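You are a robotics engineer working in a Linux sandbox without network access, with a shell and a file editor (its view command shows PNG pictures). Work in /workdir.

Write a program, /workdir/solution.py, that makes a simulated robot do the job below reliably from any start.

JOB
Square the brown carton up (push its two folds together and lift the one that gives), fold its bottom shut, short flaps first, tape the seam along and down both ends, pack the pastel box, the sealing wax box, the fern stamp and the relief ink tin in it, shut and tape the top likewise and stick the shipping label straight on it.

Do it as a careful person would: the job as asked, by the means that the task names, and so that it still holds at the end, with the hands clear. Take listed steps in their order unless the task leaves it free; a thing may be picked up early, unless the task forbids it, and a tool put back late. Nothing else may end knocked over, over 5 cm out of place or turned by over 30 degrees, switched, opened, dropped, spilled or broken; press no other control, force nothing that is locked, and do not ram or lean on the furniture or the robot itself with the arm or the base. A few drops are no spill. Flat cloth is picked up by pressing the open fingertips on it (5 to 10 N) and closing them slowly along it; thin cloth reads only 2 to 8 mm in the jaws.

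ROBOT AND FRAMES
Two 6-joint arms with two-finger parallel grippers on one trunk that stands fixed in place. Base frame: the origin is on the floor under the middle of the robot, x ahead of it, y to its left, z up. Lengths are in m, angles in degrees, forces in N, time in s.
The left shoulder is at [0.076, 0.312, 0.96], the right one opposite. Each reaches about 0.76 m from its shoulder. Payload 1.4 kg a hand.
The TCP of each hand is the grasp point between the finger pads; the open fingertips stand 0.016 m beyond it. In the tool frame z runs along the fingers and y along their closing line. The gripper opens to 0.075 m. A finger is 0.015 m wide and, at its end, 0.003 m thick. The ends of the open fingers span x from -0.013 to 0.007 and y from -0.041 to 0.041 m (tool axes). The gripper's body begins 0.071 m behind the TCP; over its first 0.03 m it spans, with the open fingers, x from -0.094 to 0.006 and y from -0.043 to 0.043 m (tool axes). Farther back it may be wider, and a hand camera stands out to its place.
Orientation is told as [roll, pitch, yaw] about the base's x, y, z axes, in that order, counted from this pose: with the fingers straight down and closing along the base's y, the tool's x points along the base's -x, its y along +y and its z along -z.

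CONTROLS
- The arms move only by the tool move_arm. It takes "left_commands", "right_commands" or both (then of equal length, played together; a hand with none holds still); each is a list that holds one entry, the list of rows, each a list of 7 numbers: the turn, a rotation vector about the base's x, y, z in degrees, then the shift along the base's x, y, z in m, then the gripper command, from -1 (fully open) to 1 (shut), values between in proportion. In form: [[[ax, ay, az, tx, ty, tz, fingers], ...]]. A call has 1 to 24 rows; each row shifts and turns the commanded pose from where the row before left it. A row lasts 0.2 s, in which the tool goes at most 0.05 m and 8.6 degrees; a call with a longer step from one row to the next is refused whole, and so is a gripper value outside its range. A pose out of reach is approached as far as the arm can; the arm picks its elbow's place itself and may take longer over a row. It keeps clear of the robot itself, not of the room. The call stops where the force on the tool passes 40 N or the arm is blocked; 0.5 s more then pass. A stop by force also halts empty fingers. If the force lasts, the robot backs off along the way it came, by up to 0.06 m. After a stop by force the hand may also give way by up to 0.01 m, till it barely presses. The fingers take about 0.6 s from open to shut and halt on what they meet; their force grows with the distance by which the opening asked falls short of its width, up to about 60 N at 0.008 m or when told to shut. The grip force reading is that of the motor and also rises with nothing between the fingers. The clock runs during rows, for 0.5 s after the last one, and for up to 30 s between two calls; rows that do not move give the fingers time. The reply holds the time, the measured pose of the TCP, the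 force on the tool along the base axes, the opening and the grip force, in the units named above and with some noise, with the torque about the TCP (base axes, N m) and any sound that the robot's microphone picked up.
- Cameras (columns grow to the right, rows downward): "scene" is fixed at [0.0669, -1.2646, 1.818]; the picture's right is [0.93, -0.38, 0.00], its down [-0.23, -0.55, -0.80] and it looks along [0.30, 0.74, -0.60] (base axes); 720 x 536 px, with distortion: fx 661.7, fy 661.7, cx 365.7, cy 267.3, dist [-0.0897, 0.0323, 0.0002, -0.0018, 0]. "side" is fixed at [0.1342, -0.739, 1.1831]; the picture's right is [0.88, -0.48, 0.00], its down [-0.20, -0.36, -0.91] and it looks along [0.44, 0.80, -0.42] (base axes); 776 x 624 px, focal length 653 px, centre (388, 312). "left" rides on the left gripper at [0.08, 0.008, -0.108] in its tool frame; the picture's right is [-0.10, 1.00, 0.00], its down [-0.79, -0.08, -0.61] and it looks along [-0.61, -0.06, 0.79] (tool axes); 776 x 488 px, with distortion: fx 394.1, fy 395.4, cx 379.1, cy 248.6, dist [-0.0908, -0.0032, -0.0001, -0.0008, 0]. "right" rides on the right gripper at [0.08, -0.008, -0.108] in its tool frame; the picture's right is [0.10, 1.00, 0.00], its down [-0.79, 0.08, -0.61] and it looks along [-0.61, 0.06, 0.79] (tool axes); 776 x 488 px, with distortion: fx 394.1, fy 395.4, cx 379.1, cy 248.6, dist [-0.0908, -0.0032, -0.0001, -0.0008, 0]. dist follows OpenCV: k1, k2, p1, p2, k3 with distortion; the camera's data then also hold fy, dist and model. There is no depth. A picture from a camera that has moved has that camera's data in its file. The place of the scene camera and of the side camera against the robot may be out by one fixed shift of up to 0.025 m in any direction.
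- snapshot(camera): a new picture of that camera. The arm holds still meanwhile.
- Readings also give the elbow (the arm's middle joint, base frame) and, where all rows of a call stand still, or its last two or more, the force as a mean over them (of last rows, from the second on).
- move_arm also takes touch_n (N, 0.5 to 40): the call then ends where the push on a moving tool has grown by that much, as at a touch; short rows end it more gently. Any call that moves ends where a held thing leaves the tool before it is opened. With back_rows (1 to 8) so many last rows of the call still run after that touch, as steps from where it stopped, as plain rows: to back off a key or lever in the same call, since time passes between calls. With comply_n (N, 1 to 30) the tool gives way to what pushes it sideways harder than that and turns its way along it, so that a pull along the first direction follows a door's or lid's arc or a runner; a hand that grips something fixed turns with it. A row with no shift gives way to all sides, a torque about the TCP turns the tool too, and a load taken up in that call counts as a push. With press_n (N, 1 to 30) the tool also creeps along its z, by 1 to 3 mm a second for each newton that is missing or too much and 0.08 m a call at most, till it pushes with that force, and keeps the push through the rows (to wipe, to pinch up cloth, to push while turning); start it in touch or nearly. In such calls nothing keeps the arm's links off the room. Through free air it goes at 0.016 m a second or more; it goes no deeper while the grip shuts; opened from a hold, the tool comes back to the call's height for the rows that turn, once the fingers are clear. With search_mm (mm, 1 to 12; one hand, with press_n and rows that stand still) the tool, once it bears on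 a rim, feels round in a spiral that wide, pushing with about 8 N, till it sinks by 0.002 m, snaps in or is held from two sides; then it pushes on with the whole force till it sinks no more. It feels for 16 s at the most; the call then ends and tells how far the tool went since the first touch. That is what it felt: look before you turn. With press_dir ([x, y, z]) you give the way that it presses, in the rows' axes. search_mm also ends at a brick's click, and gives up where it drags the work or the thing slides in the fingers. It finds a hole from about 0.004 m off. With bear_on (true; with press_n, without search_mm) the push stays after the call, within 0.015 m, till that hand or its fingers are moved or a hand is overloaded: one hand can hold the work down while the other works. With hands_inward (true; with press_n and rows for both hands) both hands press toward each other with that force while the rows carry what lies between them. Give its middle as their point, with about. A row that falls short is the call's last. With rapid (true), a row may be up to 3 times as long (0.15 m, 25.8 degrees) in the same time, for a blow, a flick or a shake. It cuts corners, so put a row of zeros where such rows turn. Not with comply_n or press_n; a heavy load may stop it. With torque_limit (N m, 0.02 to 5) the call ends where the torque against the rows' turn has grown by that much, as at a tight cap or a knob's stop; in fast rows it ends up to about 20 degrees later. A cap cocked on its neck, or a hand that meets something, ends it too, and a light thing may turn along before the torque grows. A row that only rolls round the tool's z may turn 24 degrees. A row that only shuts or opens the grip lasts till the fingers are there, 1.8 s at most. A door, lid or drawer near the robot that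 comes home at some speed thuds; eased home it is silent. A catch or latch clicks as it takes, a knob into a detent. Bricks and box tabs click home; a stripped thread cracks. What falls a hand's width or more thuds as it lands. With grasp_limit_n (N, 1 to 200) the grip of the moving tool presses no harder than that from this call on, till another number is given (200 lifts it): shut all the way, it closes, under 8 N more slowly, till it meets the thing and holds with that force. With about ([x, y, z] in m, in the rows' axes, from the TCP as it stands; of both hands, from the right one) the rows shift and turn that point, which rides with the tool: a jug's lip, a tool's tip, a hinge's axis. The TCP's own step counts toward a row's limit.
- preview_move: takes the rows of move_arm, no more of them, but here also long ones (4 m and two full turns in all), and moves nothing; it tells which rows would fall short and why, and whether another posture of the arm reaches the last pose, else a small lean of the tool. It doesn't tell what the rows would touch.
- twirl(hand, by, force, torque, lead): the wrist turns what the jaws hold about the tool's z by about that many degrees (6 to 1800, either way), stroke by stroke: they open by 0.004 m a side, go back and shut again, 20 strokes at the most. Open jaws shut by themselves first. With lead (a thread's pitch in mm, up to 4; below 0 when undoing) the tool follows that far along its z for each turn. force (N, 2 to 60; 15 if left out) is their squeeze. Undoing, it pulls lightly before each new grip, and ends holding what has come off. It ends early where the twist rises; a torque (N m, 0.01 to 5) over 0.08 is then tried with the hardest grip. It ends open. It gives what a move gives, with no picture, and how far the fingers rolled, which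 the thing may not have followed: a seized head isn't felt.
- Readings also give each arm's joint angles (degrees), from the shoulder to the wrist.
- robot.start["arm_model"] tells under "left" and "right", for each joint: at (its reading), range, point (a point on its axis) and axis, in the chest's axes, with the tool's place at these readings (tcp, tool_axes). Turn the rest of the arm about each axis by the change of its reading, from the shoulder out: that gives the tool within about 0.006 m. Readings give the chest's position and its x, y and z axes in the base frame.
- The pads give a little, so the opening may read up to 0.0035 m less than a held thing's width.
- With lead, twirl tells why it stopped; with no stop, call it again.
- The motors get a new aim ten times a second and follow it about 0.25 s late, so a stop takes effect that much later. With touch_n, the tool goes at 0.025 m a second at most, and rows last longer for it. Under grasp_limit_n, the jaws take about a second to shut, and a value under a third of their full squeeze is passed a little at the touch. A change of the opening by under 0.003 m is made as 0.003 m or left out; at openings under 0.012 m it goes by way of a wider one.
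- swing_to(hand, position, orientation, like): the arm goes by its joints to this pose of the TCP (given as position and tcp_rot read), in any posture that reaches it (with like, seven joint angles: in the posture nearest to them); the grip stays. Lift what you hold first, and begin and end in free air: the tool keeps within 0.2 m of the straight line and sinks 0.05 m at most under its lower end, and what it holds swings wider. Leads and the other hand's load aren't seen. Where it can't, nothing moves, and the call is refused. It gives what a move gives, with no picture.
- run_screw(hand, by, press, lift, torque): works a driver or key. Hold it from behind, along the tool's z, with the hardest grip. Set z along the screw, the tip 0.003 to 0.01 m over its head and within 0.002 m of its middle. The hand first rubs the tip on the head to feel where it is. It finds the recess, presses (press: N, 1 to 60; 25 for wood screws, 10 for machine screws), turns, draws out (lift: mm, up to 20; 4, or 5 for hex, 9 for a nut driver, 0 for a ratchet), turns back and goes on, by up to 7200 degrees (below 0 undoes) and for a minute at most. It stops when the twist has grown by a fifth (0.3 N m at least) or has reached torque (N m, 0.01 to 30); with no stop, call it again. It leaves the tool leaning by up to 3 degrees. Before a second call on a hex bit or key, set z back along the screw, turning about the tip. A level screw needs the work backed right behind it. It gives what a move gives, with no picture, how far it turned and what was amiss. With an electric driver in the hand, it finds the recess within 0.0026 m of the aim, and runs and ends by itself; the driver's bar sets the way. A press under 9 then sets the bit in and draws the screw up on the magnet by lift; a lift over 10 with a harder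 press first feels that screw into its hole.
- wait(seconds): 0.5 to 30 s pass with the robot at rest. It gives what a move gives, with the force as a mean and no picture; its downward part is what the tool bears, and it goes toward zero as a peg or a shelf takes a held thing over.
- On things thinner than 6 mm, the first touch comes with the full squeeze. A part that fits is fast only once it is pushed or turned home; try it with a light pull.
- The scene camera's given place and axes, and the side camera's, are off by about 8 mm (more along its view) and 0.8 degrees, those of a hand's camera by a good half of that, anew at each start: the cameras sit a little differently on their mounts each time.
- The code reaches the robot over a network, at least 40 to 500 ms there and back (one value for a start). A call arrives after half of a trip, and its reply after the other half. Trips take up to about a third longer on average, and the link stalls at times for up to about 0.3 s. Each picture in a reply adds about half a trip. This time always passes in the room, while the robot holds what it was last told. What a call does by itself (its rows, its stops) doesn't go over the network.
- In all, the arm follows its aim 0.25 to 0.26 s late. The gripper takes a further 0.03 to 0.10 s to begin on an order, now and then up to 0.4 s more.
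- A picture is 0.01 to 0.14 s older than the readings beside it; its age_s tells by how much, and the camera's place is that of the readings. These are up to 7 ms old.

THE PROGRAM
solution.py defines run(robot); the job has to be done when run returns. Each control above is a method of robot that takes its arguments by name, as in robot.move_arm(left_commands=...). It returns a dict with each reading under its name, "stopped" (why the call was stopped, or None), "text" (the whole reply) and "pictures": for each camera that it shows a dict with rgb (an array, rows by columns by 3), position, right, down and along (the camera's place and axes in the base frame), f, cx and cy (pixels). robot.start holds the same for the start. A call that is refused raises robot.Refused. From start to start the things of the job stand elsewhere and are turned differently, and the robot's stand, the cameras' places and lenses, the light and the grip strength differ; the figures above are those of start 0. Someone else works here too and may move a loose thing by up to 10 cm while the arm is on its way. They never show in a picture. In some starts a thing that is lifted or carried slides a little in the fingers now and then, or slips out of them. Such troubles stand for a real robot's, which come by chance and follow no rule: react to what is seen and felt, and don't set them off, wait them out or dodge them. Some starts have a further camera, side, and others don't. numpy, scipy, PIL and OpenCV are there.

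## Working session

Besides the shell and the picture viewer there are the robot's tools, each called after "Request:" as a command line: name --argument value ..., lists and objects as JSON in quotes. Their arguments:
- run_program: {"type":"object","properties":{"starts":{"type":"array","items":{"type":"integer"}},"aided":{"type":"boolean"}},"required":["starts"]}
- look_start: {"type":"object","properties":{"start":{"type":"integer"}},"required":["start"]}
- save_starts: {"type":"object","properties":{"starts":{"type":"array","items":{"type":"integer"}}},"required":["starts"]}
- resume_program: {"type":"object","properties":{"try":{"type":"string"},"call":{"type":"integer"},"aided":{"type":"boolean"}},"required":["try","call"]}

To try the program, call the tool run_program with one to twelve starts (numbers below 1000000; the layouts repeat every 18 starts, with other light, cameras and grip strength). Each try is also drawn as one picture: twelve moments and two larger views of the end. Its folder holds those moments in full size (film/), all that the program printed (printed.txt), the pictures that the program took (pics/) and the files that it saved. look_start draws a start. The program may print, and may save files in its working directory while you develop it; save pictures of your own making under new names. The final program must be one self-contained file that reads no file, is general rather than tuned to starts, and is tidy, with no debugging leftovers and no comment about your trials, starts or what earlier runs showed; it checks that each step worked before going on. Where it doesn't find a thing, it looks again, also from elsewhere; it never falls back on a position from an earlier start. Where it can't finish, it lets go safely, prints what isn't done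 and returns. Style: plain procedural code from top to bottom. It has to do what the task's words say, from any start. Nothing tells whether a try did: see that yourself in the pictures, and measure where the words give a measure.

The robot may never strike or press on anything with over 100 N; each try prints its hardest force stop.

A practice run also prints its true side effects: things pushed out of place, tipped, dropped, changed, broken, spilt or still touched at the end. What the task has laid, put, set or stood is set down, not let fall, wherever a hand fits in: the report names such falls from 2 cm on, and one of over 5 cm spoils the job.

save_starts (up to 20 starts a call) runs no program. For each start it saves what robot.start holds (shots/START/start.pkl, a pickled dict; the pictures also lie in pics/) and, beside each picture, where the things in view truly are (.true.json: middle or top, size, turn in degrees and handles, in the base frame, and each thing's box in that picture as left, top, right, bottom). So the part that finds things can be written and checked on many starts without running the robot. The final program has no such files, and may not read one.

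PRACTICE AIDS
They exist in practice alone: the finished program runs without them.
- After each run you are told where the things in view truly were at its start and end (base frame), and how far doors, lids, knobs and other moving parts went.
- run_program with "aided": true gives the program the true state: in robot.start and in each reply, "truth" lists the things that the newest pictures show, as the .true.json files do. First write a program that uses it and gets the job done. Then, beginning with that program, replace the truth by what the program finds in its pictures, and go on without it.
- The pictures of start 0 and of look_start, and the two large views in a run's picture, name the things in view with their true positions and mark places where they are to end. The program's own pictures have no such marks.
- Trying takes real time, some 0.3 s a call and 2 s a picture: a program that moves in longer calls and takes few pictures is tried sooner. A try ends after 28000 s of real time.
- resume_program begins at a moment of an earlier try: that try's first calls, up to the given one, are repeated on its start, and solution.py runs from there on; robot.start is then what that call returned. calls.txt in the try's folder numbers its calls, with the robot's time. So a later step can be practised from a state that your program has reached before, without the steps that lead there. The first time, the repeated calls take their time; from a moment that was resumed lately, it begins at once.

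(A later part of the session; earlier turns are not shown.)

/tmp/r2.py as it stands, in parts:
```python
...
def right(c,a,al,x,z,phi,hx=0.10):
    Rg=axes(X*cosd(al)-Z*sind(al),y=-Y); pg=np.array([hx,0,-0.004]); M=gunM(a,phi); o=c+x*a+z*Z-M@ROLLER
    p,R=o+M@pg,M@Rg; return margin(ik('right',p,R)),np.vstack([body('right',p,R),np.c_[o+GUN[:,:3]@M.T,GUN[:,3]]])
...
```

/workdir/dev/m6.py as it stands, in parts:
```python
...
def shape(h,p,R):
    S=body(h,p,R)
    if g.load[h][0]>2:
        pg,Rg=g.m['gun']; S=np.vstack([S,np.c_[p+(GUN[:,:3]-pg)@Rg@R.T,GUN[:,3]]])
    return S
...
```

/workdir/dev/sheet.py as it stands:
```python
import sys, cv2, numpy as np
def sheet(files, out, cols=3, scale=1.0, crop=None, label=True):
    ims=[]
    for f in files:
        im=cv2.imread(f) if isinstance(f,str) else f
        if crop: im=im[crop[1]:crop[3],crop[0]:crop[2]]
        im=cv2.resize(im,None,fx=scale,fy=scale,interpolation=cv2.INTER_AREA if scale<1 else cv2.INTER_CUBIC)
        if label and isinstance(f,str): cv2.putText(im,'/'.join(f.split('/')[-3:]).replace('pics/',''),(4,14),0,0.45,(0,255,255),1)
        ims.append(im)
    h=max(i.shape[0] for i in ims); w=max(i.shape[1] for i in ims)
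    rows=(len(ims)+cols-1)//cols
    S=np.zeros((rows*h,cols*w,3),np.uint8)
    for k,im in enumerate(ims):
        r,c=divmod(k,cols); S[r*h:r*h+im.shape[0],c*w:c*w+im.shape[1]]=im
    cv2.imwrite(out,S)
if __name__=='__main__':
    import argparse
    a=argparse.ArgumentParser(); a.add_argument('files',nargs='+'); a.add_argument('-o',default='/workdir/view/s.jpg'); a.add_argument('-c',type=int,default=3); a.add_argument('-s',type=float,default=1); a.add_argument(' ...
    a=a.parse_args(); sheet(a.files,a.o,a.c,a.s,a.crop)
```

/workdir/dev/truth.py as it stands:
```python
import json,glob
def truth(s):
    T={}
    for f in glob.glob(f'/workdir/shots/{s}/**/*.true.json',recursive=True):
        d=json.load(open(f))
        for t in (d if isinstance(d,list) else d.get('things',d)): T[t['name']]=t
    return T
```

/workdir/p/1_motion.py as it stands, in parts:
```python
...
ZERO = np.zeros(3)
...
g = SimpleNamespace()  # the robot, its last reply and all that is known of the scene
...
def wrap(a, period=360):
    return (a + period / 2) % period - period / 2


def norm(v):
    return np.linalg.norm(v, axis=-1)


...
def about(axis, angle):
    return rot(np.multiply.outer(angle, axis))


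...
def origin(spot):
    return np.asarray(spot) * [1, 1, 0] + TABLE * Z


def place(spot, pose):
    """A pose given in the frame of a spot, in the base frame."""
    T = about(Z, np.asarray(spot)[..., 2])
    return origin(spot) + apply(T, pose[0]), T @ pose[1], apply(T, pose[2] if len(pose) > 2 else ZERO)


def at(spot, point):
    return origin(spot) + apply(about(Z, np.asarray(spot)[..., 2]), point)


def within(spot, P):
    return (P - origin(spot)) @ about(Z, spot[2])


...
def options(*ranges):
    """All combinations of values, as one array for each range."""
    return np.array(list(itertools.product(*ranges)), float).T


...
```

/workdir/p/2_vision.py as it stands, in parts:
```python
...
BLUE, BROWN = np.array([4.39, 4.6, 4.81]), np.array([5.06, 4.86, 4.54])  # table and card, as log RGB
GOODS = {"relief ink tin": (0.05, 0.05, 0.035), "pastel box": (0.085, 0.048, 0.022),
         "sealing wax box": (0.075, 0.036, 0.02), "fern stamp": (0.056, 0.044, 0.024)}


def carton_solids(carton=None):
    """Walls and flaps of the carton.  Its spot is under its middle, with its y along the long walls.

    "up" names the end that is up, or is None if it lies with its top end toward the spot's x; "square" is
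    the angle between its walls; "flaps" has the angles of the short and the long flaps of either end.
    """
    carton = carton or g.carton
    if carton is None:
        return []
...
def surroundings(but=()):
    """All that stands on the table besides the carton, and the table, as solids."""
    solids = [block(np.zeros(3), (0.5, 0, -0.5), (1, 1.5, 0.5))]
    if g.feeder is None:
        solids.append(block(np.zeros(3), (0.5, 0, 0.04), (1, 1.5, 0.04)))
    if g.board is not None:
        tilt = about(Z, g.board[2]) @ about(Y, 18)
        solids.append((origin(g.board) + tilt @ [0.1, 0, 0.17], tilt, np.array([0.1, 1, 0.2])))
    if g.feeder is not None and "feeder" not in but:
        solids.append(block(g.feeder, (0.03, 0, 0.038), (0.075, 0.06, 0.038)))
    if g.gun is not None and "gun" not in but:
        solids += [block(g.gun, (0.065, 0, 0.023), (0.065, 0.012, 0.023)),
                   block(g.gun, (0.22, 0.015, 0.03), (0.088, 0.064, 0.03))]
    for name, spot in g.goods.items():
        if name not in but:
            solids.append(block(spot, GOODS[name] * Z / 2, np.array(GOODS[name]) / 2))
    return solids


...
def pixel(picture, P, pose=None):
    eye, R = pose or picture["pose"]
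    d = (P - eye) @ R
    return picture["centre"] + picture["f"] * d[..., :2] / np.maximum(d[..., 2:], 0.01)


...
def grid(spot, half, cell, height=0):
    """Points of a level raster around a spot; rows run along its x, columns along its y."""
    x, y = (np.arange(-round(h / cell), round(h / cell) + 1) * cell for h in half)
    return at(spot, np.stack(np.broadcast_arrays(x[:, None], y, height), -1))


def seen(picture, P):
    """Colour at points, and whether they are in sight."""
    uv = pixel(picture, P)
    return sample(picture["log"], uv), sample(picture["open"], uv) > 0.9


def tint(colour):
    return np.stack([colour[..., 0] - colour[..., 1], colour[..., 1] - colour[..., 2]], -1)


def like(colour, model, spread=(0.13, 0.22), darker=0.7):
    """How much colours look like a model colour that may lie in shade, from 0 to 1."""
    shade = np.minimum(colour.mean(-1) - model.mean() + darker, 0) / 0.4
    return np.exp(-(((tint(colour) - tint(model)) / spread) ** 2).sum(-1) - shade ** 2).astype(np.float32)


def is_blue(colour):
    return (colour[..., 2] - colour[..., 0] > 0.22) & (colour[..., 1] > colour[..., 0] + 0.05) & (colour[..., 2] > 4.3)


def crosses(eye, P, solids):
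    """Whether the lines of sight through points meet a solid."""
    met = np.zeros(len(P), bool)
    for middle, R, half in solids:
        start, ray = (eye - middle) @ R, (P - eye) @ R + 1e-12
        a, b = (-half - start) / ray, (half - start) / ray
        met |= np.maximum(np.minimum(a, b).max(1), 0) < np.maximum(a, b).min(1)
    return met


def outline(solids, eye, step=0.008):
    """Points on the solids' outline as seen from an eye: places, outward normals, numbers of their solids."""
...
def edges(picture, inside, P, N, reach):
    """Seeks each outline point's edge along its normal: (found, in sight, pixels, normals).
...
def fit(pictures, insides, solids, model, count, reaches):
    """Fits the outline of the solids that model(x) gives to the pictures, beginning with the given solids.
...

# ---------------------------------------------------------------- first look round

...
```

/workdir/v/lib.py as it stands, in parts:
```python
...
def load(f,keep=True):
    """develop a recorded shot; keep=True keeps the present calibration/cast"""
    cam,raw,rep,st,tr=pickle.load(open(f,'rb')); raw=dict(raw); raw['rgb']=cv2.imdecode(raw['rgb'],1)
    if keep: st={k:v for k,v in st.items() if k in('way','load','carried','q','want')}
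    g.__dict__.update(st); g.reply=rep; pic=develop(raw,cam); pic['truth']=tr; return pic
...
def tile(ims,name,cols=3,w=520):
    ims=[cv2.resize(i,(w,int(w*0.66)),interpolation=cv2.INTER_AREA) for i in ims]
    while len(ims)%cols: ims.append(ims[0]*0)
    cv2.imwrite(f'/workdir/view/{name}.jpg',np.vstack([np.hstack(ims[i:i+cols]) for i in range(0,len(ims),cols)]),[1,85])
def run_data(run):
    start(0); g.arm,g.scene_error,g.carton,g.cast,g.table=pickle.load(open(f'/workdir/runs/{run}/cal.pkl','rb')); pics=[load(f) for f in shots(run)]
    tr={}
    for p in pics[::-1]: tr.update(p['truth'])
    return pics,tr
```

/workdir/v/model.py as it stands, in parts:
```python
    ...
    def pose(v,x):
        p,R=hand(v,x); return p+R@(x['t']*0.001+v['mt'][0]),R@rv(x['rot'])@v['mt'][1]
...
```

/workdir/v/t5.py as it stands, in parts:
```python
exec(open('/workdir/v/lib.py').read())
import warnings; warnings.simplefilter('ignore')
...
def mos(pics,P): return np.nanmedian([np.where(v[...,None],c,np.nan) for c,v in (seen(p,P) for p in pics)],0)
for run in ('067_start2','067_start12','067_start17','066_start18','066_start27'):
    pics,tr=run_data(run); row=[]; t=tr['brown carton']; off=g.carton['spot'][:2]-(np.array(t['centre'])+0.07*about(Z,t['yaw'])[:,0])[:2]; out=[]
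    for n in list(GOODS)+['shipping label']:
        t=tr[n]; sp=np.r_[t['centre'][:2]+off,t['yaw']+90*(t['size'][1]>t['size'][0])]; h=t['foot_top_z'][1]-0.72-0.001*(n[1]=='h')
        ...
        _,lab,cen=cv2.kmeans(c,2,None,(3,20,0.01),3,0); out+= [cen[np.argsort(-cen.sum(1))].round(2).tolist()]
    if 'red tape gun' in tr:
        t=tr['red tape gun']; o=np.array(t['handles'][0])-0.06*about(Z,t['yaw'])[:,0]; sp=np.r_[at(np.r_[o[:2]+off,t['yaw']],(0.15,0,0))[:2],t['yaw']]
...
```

View /workdir/view/mos.jpg

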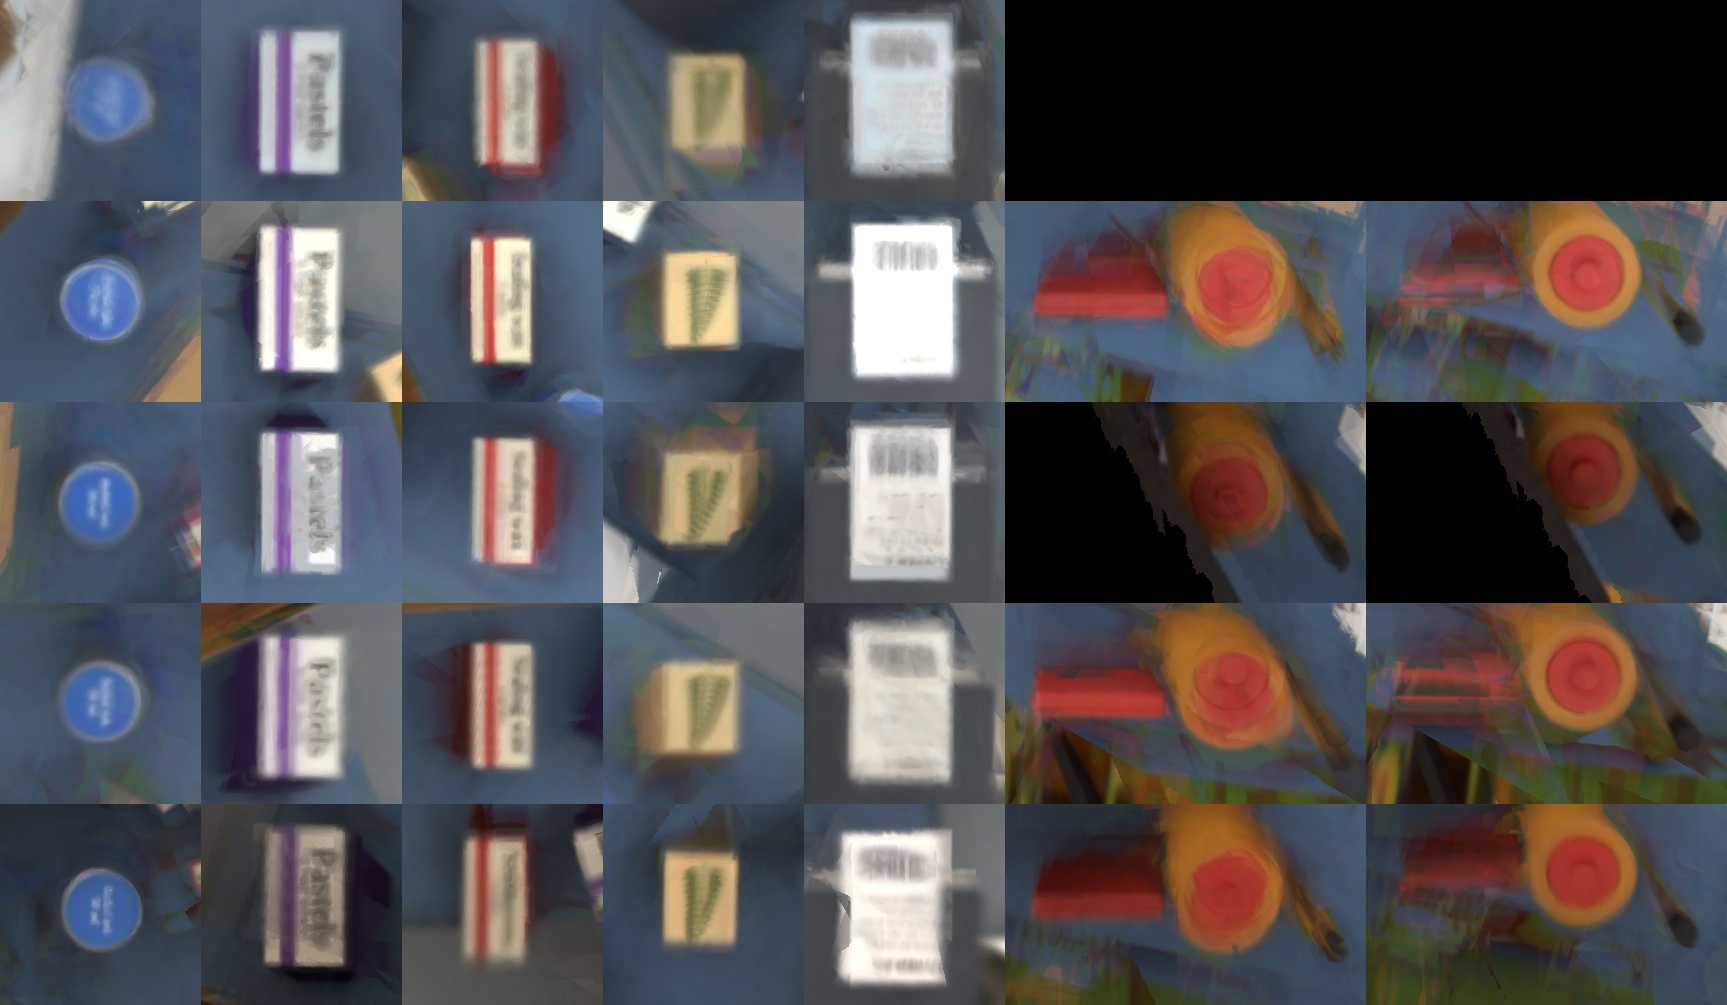

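```bash
cd /workdir; python3 - <<'E'
s=open('p/2_vision.py').read()
a=s.index('# ---------------------------------------------------------------- first look round')
first=s[a:]; s=s[:a].rstrip()+'\n'
s=s.replace("about(Y, 18)","about(Y, 30)").replace("tilt @ [0.1, 0, 0.17], tilt, np.array([0.1, 1, 0.2])","tilt @ [0.05, 0, 0.15], tilt, np.array([0.05, 1, 0.165])")
s=s.replace('''def tint(colour):''','''def mosaic(pictures, P):
    """Median colour at points over the pictures that show them; the table's blue where none does."""
    colours, visible = map(np.array, zip(*(seen(picture, P) for picture in pictures)))
    colours, count = np.sort(np.where(visible[..., None], colours, 9), 0), visible.sum(0)[None, ..., None]
    middle = np.take_along_axis(colours, np.maximum(count - 1, 0) // 2, 0) + np.take_along_axis(colours, count // 2, 0)
    return np.where(count > 0, middle / 2, BLUE - 0.2)[0].astype(np.float32)


def tint(colour):''')
s=s.replace('''def crosses(''','''def redness(colour):
    return np.clip((colour[..., 0] - colour[..., 1] - 0.45) / 0.25, 0, 1) * (colour[..., 1] - colour[..., 2] < 0.35)


def crosses(''')
s=s.replace('''def carton_solids(''','''LABEL = (0.09, 0.06, 0.075)  # its length, its width, and its height on the feeder
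HUB, ROLLER = np.array([0.19, 0.025, 0]), np.array([0.295, -0.032, 0])  # from the end of the gun's handle
GUN_HEIGHT = 0.029  # of its middle, where it lies


def carton_solids(''').replace('(0.056, 0.044, 0.024)}\n\n\nLABEL','(0.056, 0.044, 0.024)}\nLABEL')
open('p/2_vision.py','w').write(s)
open('p/3_finding.py','w').write('\n\n'+first.replace('first look round','finding things')+'''

def top_cues(name, colour):
    """For the top of a thing: a measure in which it stands out from all around it, and its own mark."""
    red, green, blue = np.moveaxis(colour, -1, 0)
    if name == "relief ink tin":
        return 1.5 * blue - 0.75 * red, (blue - red - 0.5) / 0.6 * (blue > 4.8)
    if name == "hub":
        return red - 1.5 * green + 0.5 * blue, redness(colour) / 4
    marks = {"pastel box": (np.minimum(red, blue) - green - 0.08) / 0.25,
             "sealing wax box": (np.minimum(red - green, 2 * (red - green) - green + blue) - 0.25) / 0.3,
             "fern stamp": np.minimum(green - blue - 0.15, 0.16 - red + green) / 0.12,
             "label": np.minimum(red, blue) - 4.95}
    return red, marks[name]


def find_top(name, pictures, spot, half):
    """The spot of a thing that lies within half of another spot, found by its top; None if it is not there."""
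    length, width, height = {**GOODS, "label": LABEL, "hub": (0.076, 0.076, 0.056)}[name]
    turns = np.arange(0, 180, 10.0) if length > width else [0]
    for cell in (0.003, 0.001):
        rim = round((np.hypot(length, width) / 2 + 0.01) / cell)
        P = grid(spot, np.array(half) + rim * cell, cell, height)
        measure, mark = top_cues(name, mosaic(pictures, P))
        found = []
        for turn in turns:
            u, v, _ = np.moveaxis(grid(np.array([0, 0, -turn]), [rim * cell] * 2, cell), -1, 0)
            sides = np.array([u - length / 2, -u - length / 2, v - width / 2, -v - width / 2])
            out = sides.max(0) if length > width else np.hypot(u, v) - width / 2
            inner = np.clip(0.5 - out / cell, 0, 1)
            band = (np.abs(out) < 0.008) * (sides >= sides.max(0))
            steps = np.array([cv2.filter2D(measure, -1, b * inner / (b * inner).sum() - b * (1 - inner) / (b * (1 - inner)).sum())
                              for b in band])
            score = np.minimum(steps, 0.9).mean(0) + np.minimum(steps.min(0), 0.5)
            score *= np.minimum(cv2.filter2D(np.clip(mark, 0, 1).astype(np.float32), -1, inner / inner.sum()) / 0.08, 1)
            score = (score * (within(g.board, P)[..., 0] < 0.06))[rim:-rim, rim:-rim]
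            found.append((score.max(), *P[rim:-rim, rim:-rim].reshape(-1, 3)[score.argmax(), :2], spot[2] + turn))
        score, *spot = max(found)
        spot, half, turns = np.array(spot), (0.006, 0.006), np.arange(-9, 9.1, 1.5) if length > width else [0]
    D.score = score
    return spot if score > 0.3 else None


def red_parts(p, R):
    """The handle and the hub of the gun as solids, for its pose."""
    solids = [(p + R @ [0.065, 0, 0], R, np.array([0.065, 0.011, 0.017]))]
    for turn in range(0, 180, 20):
        solids.append((p + R @ (HUB + 0.026 * Z), R @ about(Z, turn), np.array([0.0375, 0.0066, 0.001])))
    return solids


def gun_pose(spot):
    return place(spot, (GUN_HEIGHT * Z, np.eye(3)))[:2]


def find_gun(pictures, spot, half):
    """The spot of the gun, if its hub lies within half of another spot: under the end of its handle."""
    hub = find_top("hub", pictures, spot, half)
    if hub is None:
        return None
    spots = np.c_[np.tile(hub[:2], (180, 1)), np.arange(0, 360, 2.0)][:, None]
    handle = mosaic(pictures, at(spots, np.linspace((0.01, 0, 0.04), (0.12, 0, 0.04), 12) - HUB))
    roller = mosaic(pictures, at(spots, ROLLER - HUB + options((-0.005, 0.005), (-0.005, 0.005), [0.056]).T))
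    score = redness(handle).mean(1) + 0.4 * np.clip(4.2 - roller[..., 2], 0, 0.6).mean(1) * (roller[..., 0] < 4.4).mean(1)
    hub[2] = 2 * np.convolve(np.tile(score, 3), np.hanning(7), "same")[180:360].argmax()

    def spot_of(x):
        moved = hub + x * [0.004, 0.004, 3]
        return np.r_[at(moved, -HUB)[:2], wrap(moved[2])]

    x, _, _ = fit(pictures, [redness(picture["log"]) for picture in pictures], red_parts(*gun_pose(spot_of(ZERO))),
                  lambda x: red_parts(*gun_pose(spot_of(x))), 3, (9, 4))
    return spot_of(x)


def measure_table(pictures):
    """Sets the front edge of the table and the foot of the board behind it right."""
    P = grid(g.table, (0.52, 0.4), 0.002)[220:]
    colour = mosaic(pictures, P)
    blue, points = is_blue(colour), []
    for j in range(0, P.shape[1], 4):
        runs = np.convolve(blue[:, j], np.r_[np.ones(10), -np.ones(10)], "valid")
        i = runs[:80].argmax() + 10
        if runs[i - 10] >= 9 and colour[max(i - 8, 0), j, 0] > colour[max(i - 8, 0), j, 2] + 0.15:
            points.append(within(g.table, P[i, j])[:2])
    if len(points) > 15:
        depth, along = np.transpose(points)
        shift, slope = least_squares(lambda x: x[0] + x[1] * along - depth, (0, 0), loss="cauchy", f_scale=0.003).x
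        g.table = np.r_[at(g.table, shift * X)[:2], g.table[2] - np.degrees(slope)]
    P = grid(np.r_[at(g.table, (0.41, -0.03, 0))[:2], g.table[2]], (0.09, 0.12), 0.002)
    colour = mosaic([picture for picture in pictures if picture["hand"]], P)
    white = ((colour.min(-1) > 4.85) & (np.ptp(colour, axis=-1) < 0.25)).mean(1)
    foot = np.convolve(white, np.r_[np.ones(5), -np.ones(5)], "valid").argmax() + 5
    g.board = np.r_[P[foot, P.shape[1] // 2, :2], g.table[2]]
''')
s=open('p/2_vision.py').read(); open('p/2_vision.py','w').write(s)
E
cat > v/t6.py <<'E'
exec(open('/workdir/v/lib.py').read())
D=SimpleNamespace()
for run in sys.argv[1:] or ('067_start2','067_start12','067_start17','066_start18','066_start26','066_start27'):
    pics,tr=run_data(run); t0=time.time(); old=g.table; measure_table(pics); print(run,old,g.table,'board',within(g.table,origin(g.board))[0].round(3))
    for n in list(GOODS)+['label']:
        t=tr[n.replace('label','shipping label')]; sp=np.r_[t['centre'][:2],t['yaw']+90*(t['size'][1]>t['size'][0])]
        def err(f): return '   none   ' if f is None else f'{(f[0]-sp[0])*1000:3.0f},{(f[1]-sp[1])*1000:3.0f},{wrap(f[2]-sp[2],180)*("tin" not in n):3.0f}'
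        f=find_top(n,pics,np.r_[at(g.table,(0.22,0.2,0))[:2],g.table[2]],(0.24,0.36)); line=f'{n[:6]:6} {err(f)} {D.score:.2f} |'
        for p in [p for p in pics if seen(p,(origin(sp)+[[0.04,0.04,.02],[-0.04,-0.04,0.02],[0.04,-0.04,0.02],[-0.04,0.04,0.02]]))[1].all()][:6]:
            f=find_top(n,[p],sp+[0.03,0.02,17],(0.12,0.12)); line+=f' {p["camera"][0]}{err(f)} {D.score:.2f}'
        print(line)
    f=find_gun(pics,np.r_[at(g.table,(0.22,-0.28,0))[:2],g.table[2]],(0.2,0.2)); t=tr.get('red tape gun'); print('gun',f,round(D.score,2),t and ((np.array(t['handles'][0])-0.06*about(Z,t['yaw'])[:,0]),t['yaw']),round(time.time()-t0))
E
python3 v/t6.py
```

```text
067_start2 [ 0.37  -0.258  1.   ] [ 0.358 -0.259 -0.062] board 0.422
relief  -4,  1,  0 0.70 | s   none    0.17 l -6,  5,  0 0.80 l -4,  5,  0 0.80 l -4,  8,  0 0.82 l -4, -0,  0 0.82 l -5,  4,  0 0.90
pastel  -0,  1, -1 1.25 | s -1, -1,  0 1.14 l  0,  2,  3 1.40 l  0,  3,  0 1.33 l -4,  3,  0 1.30 l -5,  5,  0 1.36 r  1,  1, -2 1.20
sealin  -2,  2, -0 1.20 | s -3, -2,  1 1.10 l -1,  1,  0 1.23 l -2,  3, -2 1.17 l -6,  3,  0 1.12 l -7,  7,  2 1.26 r -5, -0, -7 1.01
fern s  -2,  1, -1 0.97 | s -0, -1,  0 0.97 l -4,  2,-10 1.08 l -8,  3,  4 1.12 l -8,  5,  4 1.19 r -1,  0, -2 0.94 s -0, -1,  0 0.96
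label   -2,  1, -1 1.17 | s -1,  2,  2 0.99 l -2,  2,  2 1.15 l -8,  4,  0 1.31 l-10,  5,  0 1.37 r -1, -1,  0 1.07 s -1,  2,  2 0.99
gun [ 0.432 -0.565  5.012] 0.92 None 20
067_start12 [ 0.292 -0.203  0.   ] [ 0.261 -0.203 -0.125] board 0.392
relief   3, -0,  0 0.97 | l  3,  2,  0 1.00 l  4,  0,  0 1.16 l  0,  3,  0 1.03 l  1, 10,  0 0.93 r  4, -1,  0 1.09 r  1, -1,  0 0.89
pastel   2,  1,  0 1.28 | l  1,  3,  2 1.38 l  1,  1, -2 1.27 r  1,  1, -2 1.10
sealin   4,  1,  0 1.39 | l  5,  1,  4 1.40 l  5, -0, -3 1.36 l  2,  3, -3 1.37 l  1,  6,  0 1.31
fern s   1,  0,  1 1.31 | s  2, -1,  0 1.15 l  5, -2,  4 1.40 l -3,  3,  4 1.39 l -0,  5,  4 1.29 l -2, -2, -2 1.34 r  0, -1,  0 1.12
label    3,  0, -1 1.36 | s  3, -1,  2 1.29 l  6, -2, -4 1.40 l  5, -2, -2 1.40 l  1,  2, -3 1.40 l -1,  5,  0 1.18 l -6, -4, -2 1.38
gun [ 0.319 -0.568 19.339] 1.05 (array([ 0.314, -0.566,  0.749]), 18.0) 15
067_start17 [  0.167   0.032 -45.   ] [  0.175   0.024 -45.565] board 0.428
relief   0, -0, -0 0.90 | s  0, -1,  0 1.24 l -1, -0,  0 1.06 l -2,  0,  0 1.12 l -1, -0,  0 1.06 l -1, -0,  0 0.94 l -0, -2,  0 0.77
pastel  -0,  0, -0 1.24 | s  1,  2, -2 1.38 l -0, -2,  0 1.31 l -5,  3,  0 1.31 l -8,  7,  0 1.28 r  2, -0,  0 1.26 r  1,  1,  0 1.29
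sealin  -1,  0, -1 1.22 | s -2,  2,  4 1.29 l -3, -2,  0 1.28 l -1,  1, -2 1.28 l -2, -3,  0 1.24 l -5,  2, -2 1.29 l -7,  5, -2 1.20
fern s  -3, -1,  2 1.06 | s -2,  1, -4 1.25 l -2,  2,  6 1.02 l-20, 21, -7 0.68 r -3, -4, -2 1.24 r -2, -2, -2 1.26 r -3, -3,  0 1.30
label   -1, -1,  1 1.27 | s  2, -0,  2 1.40 l -2, -1, -2 1.34 l  1,  0,  2 1.31 l  1,  0,  0 1.40 l -5,  2,  0 1.38 l -8,  6,  0 1.34
gun [  0.358  -0.435 142.   ] 0.95 (array([ 0.015, -0.271,  0.749]), -30.0) 21
066_start18 [ 0.361 -0.125 -0.5  ] [ 0.359 -0.125 -0.332] board 0.416
relief  -0,  1, -0 0.80 | s   none    0.03 l -0,  0,  0 0.85 l -1,  1,  0 0.90 l  0,  2,  0 0.75 l  1, -1,  0 0.75 r -0,  0,  0 0.91
pastel   3,  1,  0 1.23 | s  3,  1,  0 1.27 r -2, -2,-22 0.55 s  3,  1,  0 1.26
sealin   2,  1, -1 1.36 | s  2,  2,  0 1.32 l -2,  2,  6 1.38 l  4,  2,  3 1.40 r -0,  2, -2 1.22 r  1,  0,-14 0.96 s  2,  2,  0 1.33
fern s   0, -2,  2 0.95 | s  1, -2,  3 1.02 l -2, -0, -2 1.14 r -1, -3,  3 0.85 r  2, -1,  8 0.54 s  1, -1,  0 1.02
label    1, -1, -1 1.19 | s  2, -1,  0 1.32 l -1, -1,  3 1.33 l -3, -2, -4 1.27 r -0, -3,  0 1.05 r  2, -2,  0 1.38 s  2, -1,  0 1.32
gun [ 0.436 -0.443  7.433] 0.95 (array([ 0.437, -0.444,  0.749]), 7.0) 18
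066_start26 [ 0.297 -0.149  0.   ] [ 0.306 -0.149 -0.177] board 0.39
relief  -1, -1, -0 0.50 | s   none    0.00 l -2,  0,  0 1.03 l  1,  2,  0 0.85 r   none    0.00 s   none    0.00
pastel   0,  0, -0 0.81 | s  0,  0,  0 0.99 l  1,  3, -2 1.25 r -1, -4,-22 0.53 s  0,  0,  0 1.04
sealin  -1, -0, -0 1.30 | s -2, -0,  0 1.28 l -0, -2,  0 1.32 l -1, -1,  0 1.29 r -4, -3,  0 0.78 s -2, -0,  0 1.28
fern s  -1, -1,  2 0.86 | s -1, -0,  0 0.83 l -1, -2, -2 0.96 r -5, -7,  2 0.41 s -1, -0,  0 0.84
label   -1, -1, -1 1.32 | s -2,  1,  2 1.26 l  1, -1,  0 1.34 l -1,  0,  3 1.40 l  0, -2, -2 1.35 l  0,  3,  0 1.24 r -1, -2,  0 1.34
gun [ 0.348 -0.477 13.42 ] 0.97 (array([ 0.352, -0.476,  0.749]), 12.0) 18
066_start27 [  0.273  -0.232 -16.   ] [  0.297  -0.239 -16.33 ] board 0.488
relief  -1,  0,  0 1.13 | l -1,  2,  0 1.12 l -1,  1,  0 1.05 r -3, -0,  0 1.16 r -2,  1,  0 1.06 r -2, -0,  0 1.16 r -1,  5,  0 1.20
pastel    none    0.13 | r  1, -1,  4 1.29
sealin  17,-19,-83 0.32 | r -4, -2,  6 1.04 r  0, -2,  0 1.16 r -1, -3, -0 0.81
fern s  -4, -3, -2 1.34 | s -2, -5, -2 1.32 r -4, -5, -2 1.23 r -2,  4,  3 1.40 r -5,  2, -6 1.30 s -2, -5, -2 1.32
label   -3, -6,  0 1.27 | s -3, -7,  0 1.30 s -2, -7,  0 1.30
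gun [ 0.263 -0.527 14.679] 1.01 (array([ 0.269, -0.526,  0.749]), 13.0) 14
```

```bash
cd /workdir; cat > /tmp/a.py <<'E'
exec(open('/workdir/v/lib.py').read())
D=SimpleNamespace()
for run in ('067_start2','067_start17'):
    pics,tr=run_data(run); measure_table(pics); ref=find_top('label',pics,np.r_[at(g.table,(0.22,0.2,0))[:2],g.table[2]],(0.24,0.36)); P=origin(ref)+0.075*Z; print(run)
    for i,p in enumerate(pics):
        if not seen(p,(P+[[0.04,0.04,0],[-0.04,-0.04,0.0],[0.04,-0.04,0.0],[-0.04,0.04,0.0]]))[1].all(): continue
        f=find_top('label',[p],ref,(0.03,0.03)); d=P-p['pose'][0]; Q,N,_=outline(carton_solids(),p['pose'][0]); fo,_,uv,n=edges(p,like(p['log'],BROWN),Q,N,8); m=((pixel(p,Q)-uv)*n).sum(1)[fo]
        print(i,p['camera'],((f-ref)[:2]*1000).round(),'px',(pixel(p,origin(f)+0.075*Z)-pixel(p,P)).round(1),'at',pixel(p,P).round(),'dist',norm(d).round(2),'elev',np.degrees(np.arcsin(-d[2]/norm(d))).round(),'carton',len(m),np.median(abs(m)).round(1),p.get('q',ZERO).round(),p.get('way',ZERO).round(1))
E
python3 /tmp/a.py 2>&1 | grep -v -E "Warn|ret ="; python3 -c "
import pickle
c,raw,*_=pickle.load(open('/workdir/runs/067_start2/shot003.pkl','rb')); print({k:v for k,v in raw.items() if k!='rgb'})"
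```

```text
067_start2
0 scene [1. 1.] px [ 0.3 -0.3] at [399. 173.] dist 1.09 elev 30.0 carton 143 0.2 [0. 0. 0.] [0. 0. 0.]
1 left [-3.  0.] px [-2.4 -0.9] at [678.  61.] dist 0.43 elev 36.0 carton 142 1.6 [ 34.  13.  88.  51.  75. -41.] [ 1.  1. -1. -1. -1. -1.]
7 left [ 1. -2.] px [-1.2 -0.7] at [434. 355.] dist 0.63 elev 34.0 carton 148 0.4 [63. 23. 67. 59. 95. 91.] [ 1.  1. -1.  1.  1. -1.]
9 left [-6.  3.] px [ 2.  -0.4] at [321. 198.] dist 0.61 elev 31.0 carton 60 1.5 [-26.  -4. 120.  66.  35.  16.] [-1. -1.  1. -1. -1. -1.]
10 left [-7.  5.] px [-3.   0.7] at [484.  82.] dist 0.52 elev 26.0 carton 85 1.5 [  28.  -38.  160.    3.   98. -104.] [ 1. -1.  1. -1.  1. -1.]
17 right [ 2. -3.] px [-2.1  1.2] at [562. 164.] dist 0.7 elev 20.0 carton 127 0.7 [ 56. -49. 134.  73. 117.  76.] [ 1. -1.  1.  1.  1. -1.]
20 scene [1. 1.] px [ 0.3 -0.3] at [399. 173.] dist 1.09 elev 30.0 carton 143 0.1 [0. 0. 0.] [0. 0. 0.]
067_start17
0 scene [1. 1.] px [-0.5  0.6] at [172. 320.] dist 0.82 elev 44.0 carton 145 0.1 [0. 0. 0.] [0. 0. 0.]
2 left [-2.  1.] px [ 0.1 -0.8] at [637. 191.] dist 0.58 elev 26.0 carton 84 0.3 [ 70. -12. 115.  56. 101.   7.] [ 1.  1. -1.  1.  1. -1.]
3 left [1. 0.] px [ 1.  -0.2] at [640. 143.] dist 0.6 elev 25.0 carton 146 0.2 [ 28. -39. 127.  66.  72. -46.] [-1. -1.  1.  1. -1. -1.]
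5 left [2. 1.] px [2.9 0.3] at [687. 265.] dist 0.46 elev 31.0 carton 132 0.2 [ 18.  15.  91.  77.  59. -52.] [-1.  1.  1.  1. -1.  1.]
8 left [-5.  3.] px [3.3 1.4] at [279. 109.] dist 0.56 elev 50.0 carton 73 0.7 [ 1. -9. 94. 74. 60. 84.] [-1. -1.  1.  1. -1. -1.]
10 left [-17.  15.] px [-0.1 -4.5] at [404. 241.] dist 0.67 elev 20.0 carton 108 5.5 [-33. -26. 124.  76.  57. -72.] [-1.   0.9 -1.   1.  -1.  -1. ]
13 right [ 0. -1.] px [-0.7 -0.6] at [135. 206.] dist 0.61 elev 23.0 carton 100 0.4 [ -13.  -26.  128.   72.   66. -105.] [-1.   0.9 -1.   1.  -1.  -1. ]
15 right [-0. -2.] px [-0.4  1.7] at [636. 117.] dist 0.59 elev 34.0 carton 106 0.4 [-14. -34. 136.  71.  53.  66.] [-1. -1.  1. -1. -1.  1.]
18 scene [1. 1.] px [-0.5  0.6] at [172. 320.] dist 0.82 elev 44.0 carton 145 0.1 [0. 0. 0.] [0. 0. 0.]
{'position': array([ 0.3144, -0.0145,  1.1947]), 'right': array([ 0.4366, -0.7301,  0.5256]), 'down': array([-0.8928, -0.4235,  0.1536]), 'along': array([ 0.1105, -0.5363, -0.8368]), 'f': 394.1, 'cx': 379.1, 'cy': 248.6, 'fy': 395.4, 'dist': array([-0.0908, -0.0032, -0.0001, -0.0008,  0.    ]), 'model': 'radial', 'age_s': 0.051}
```

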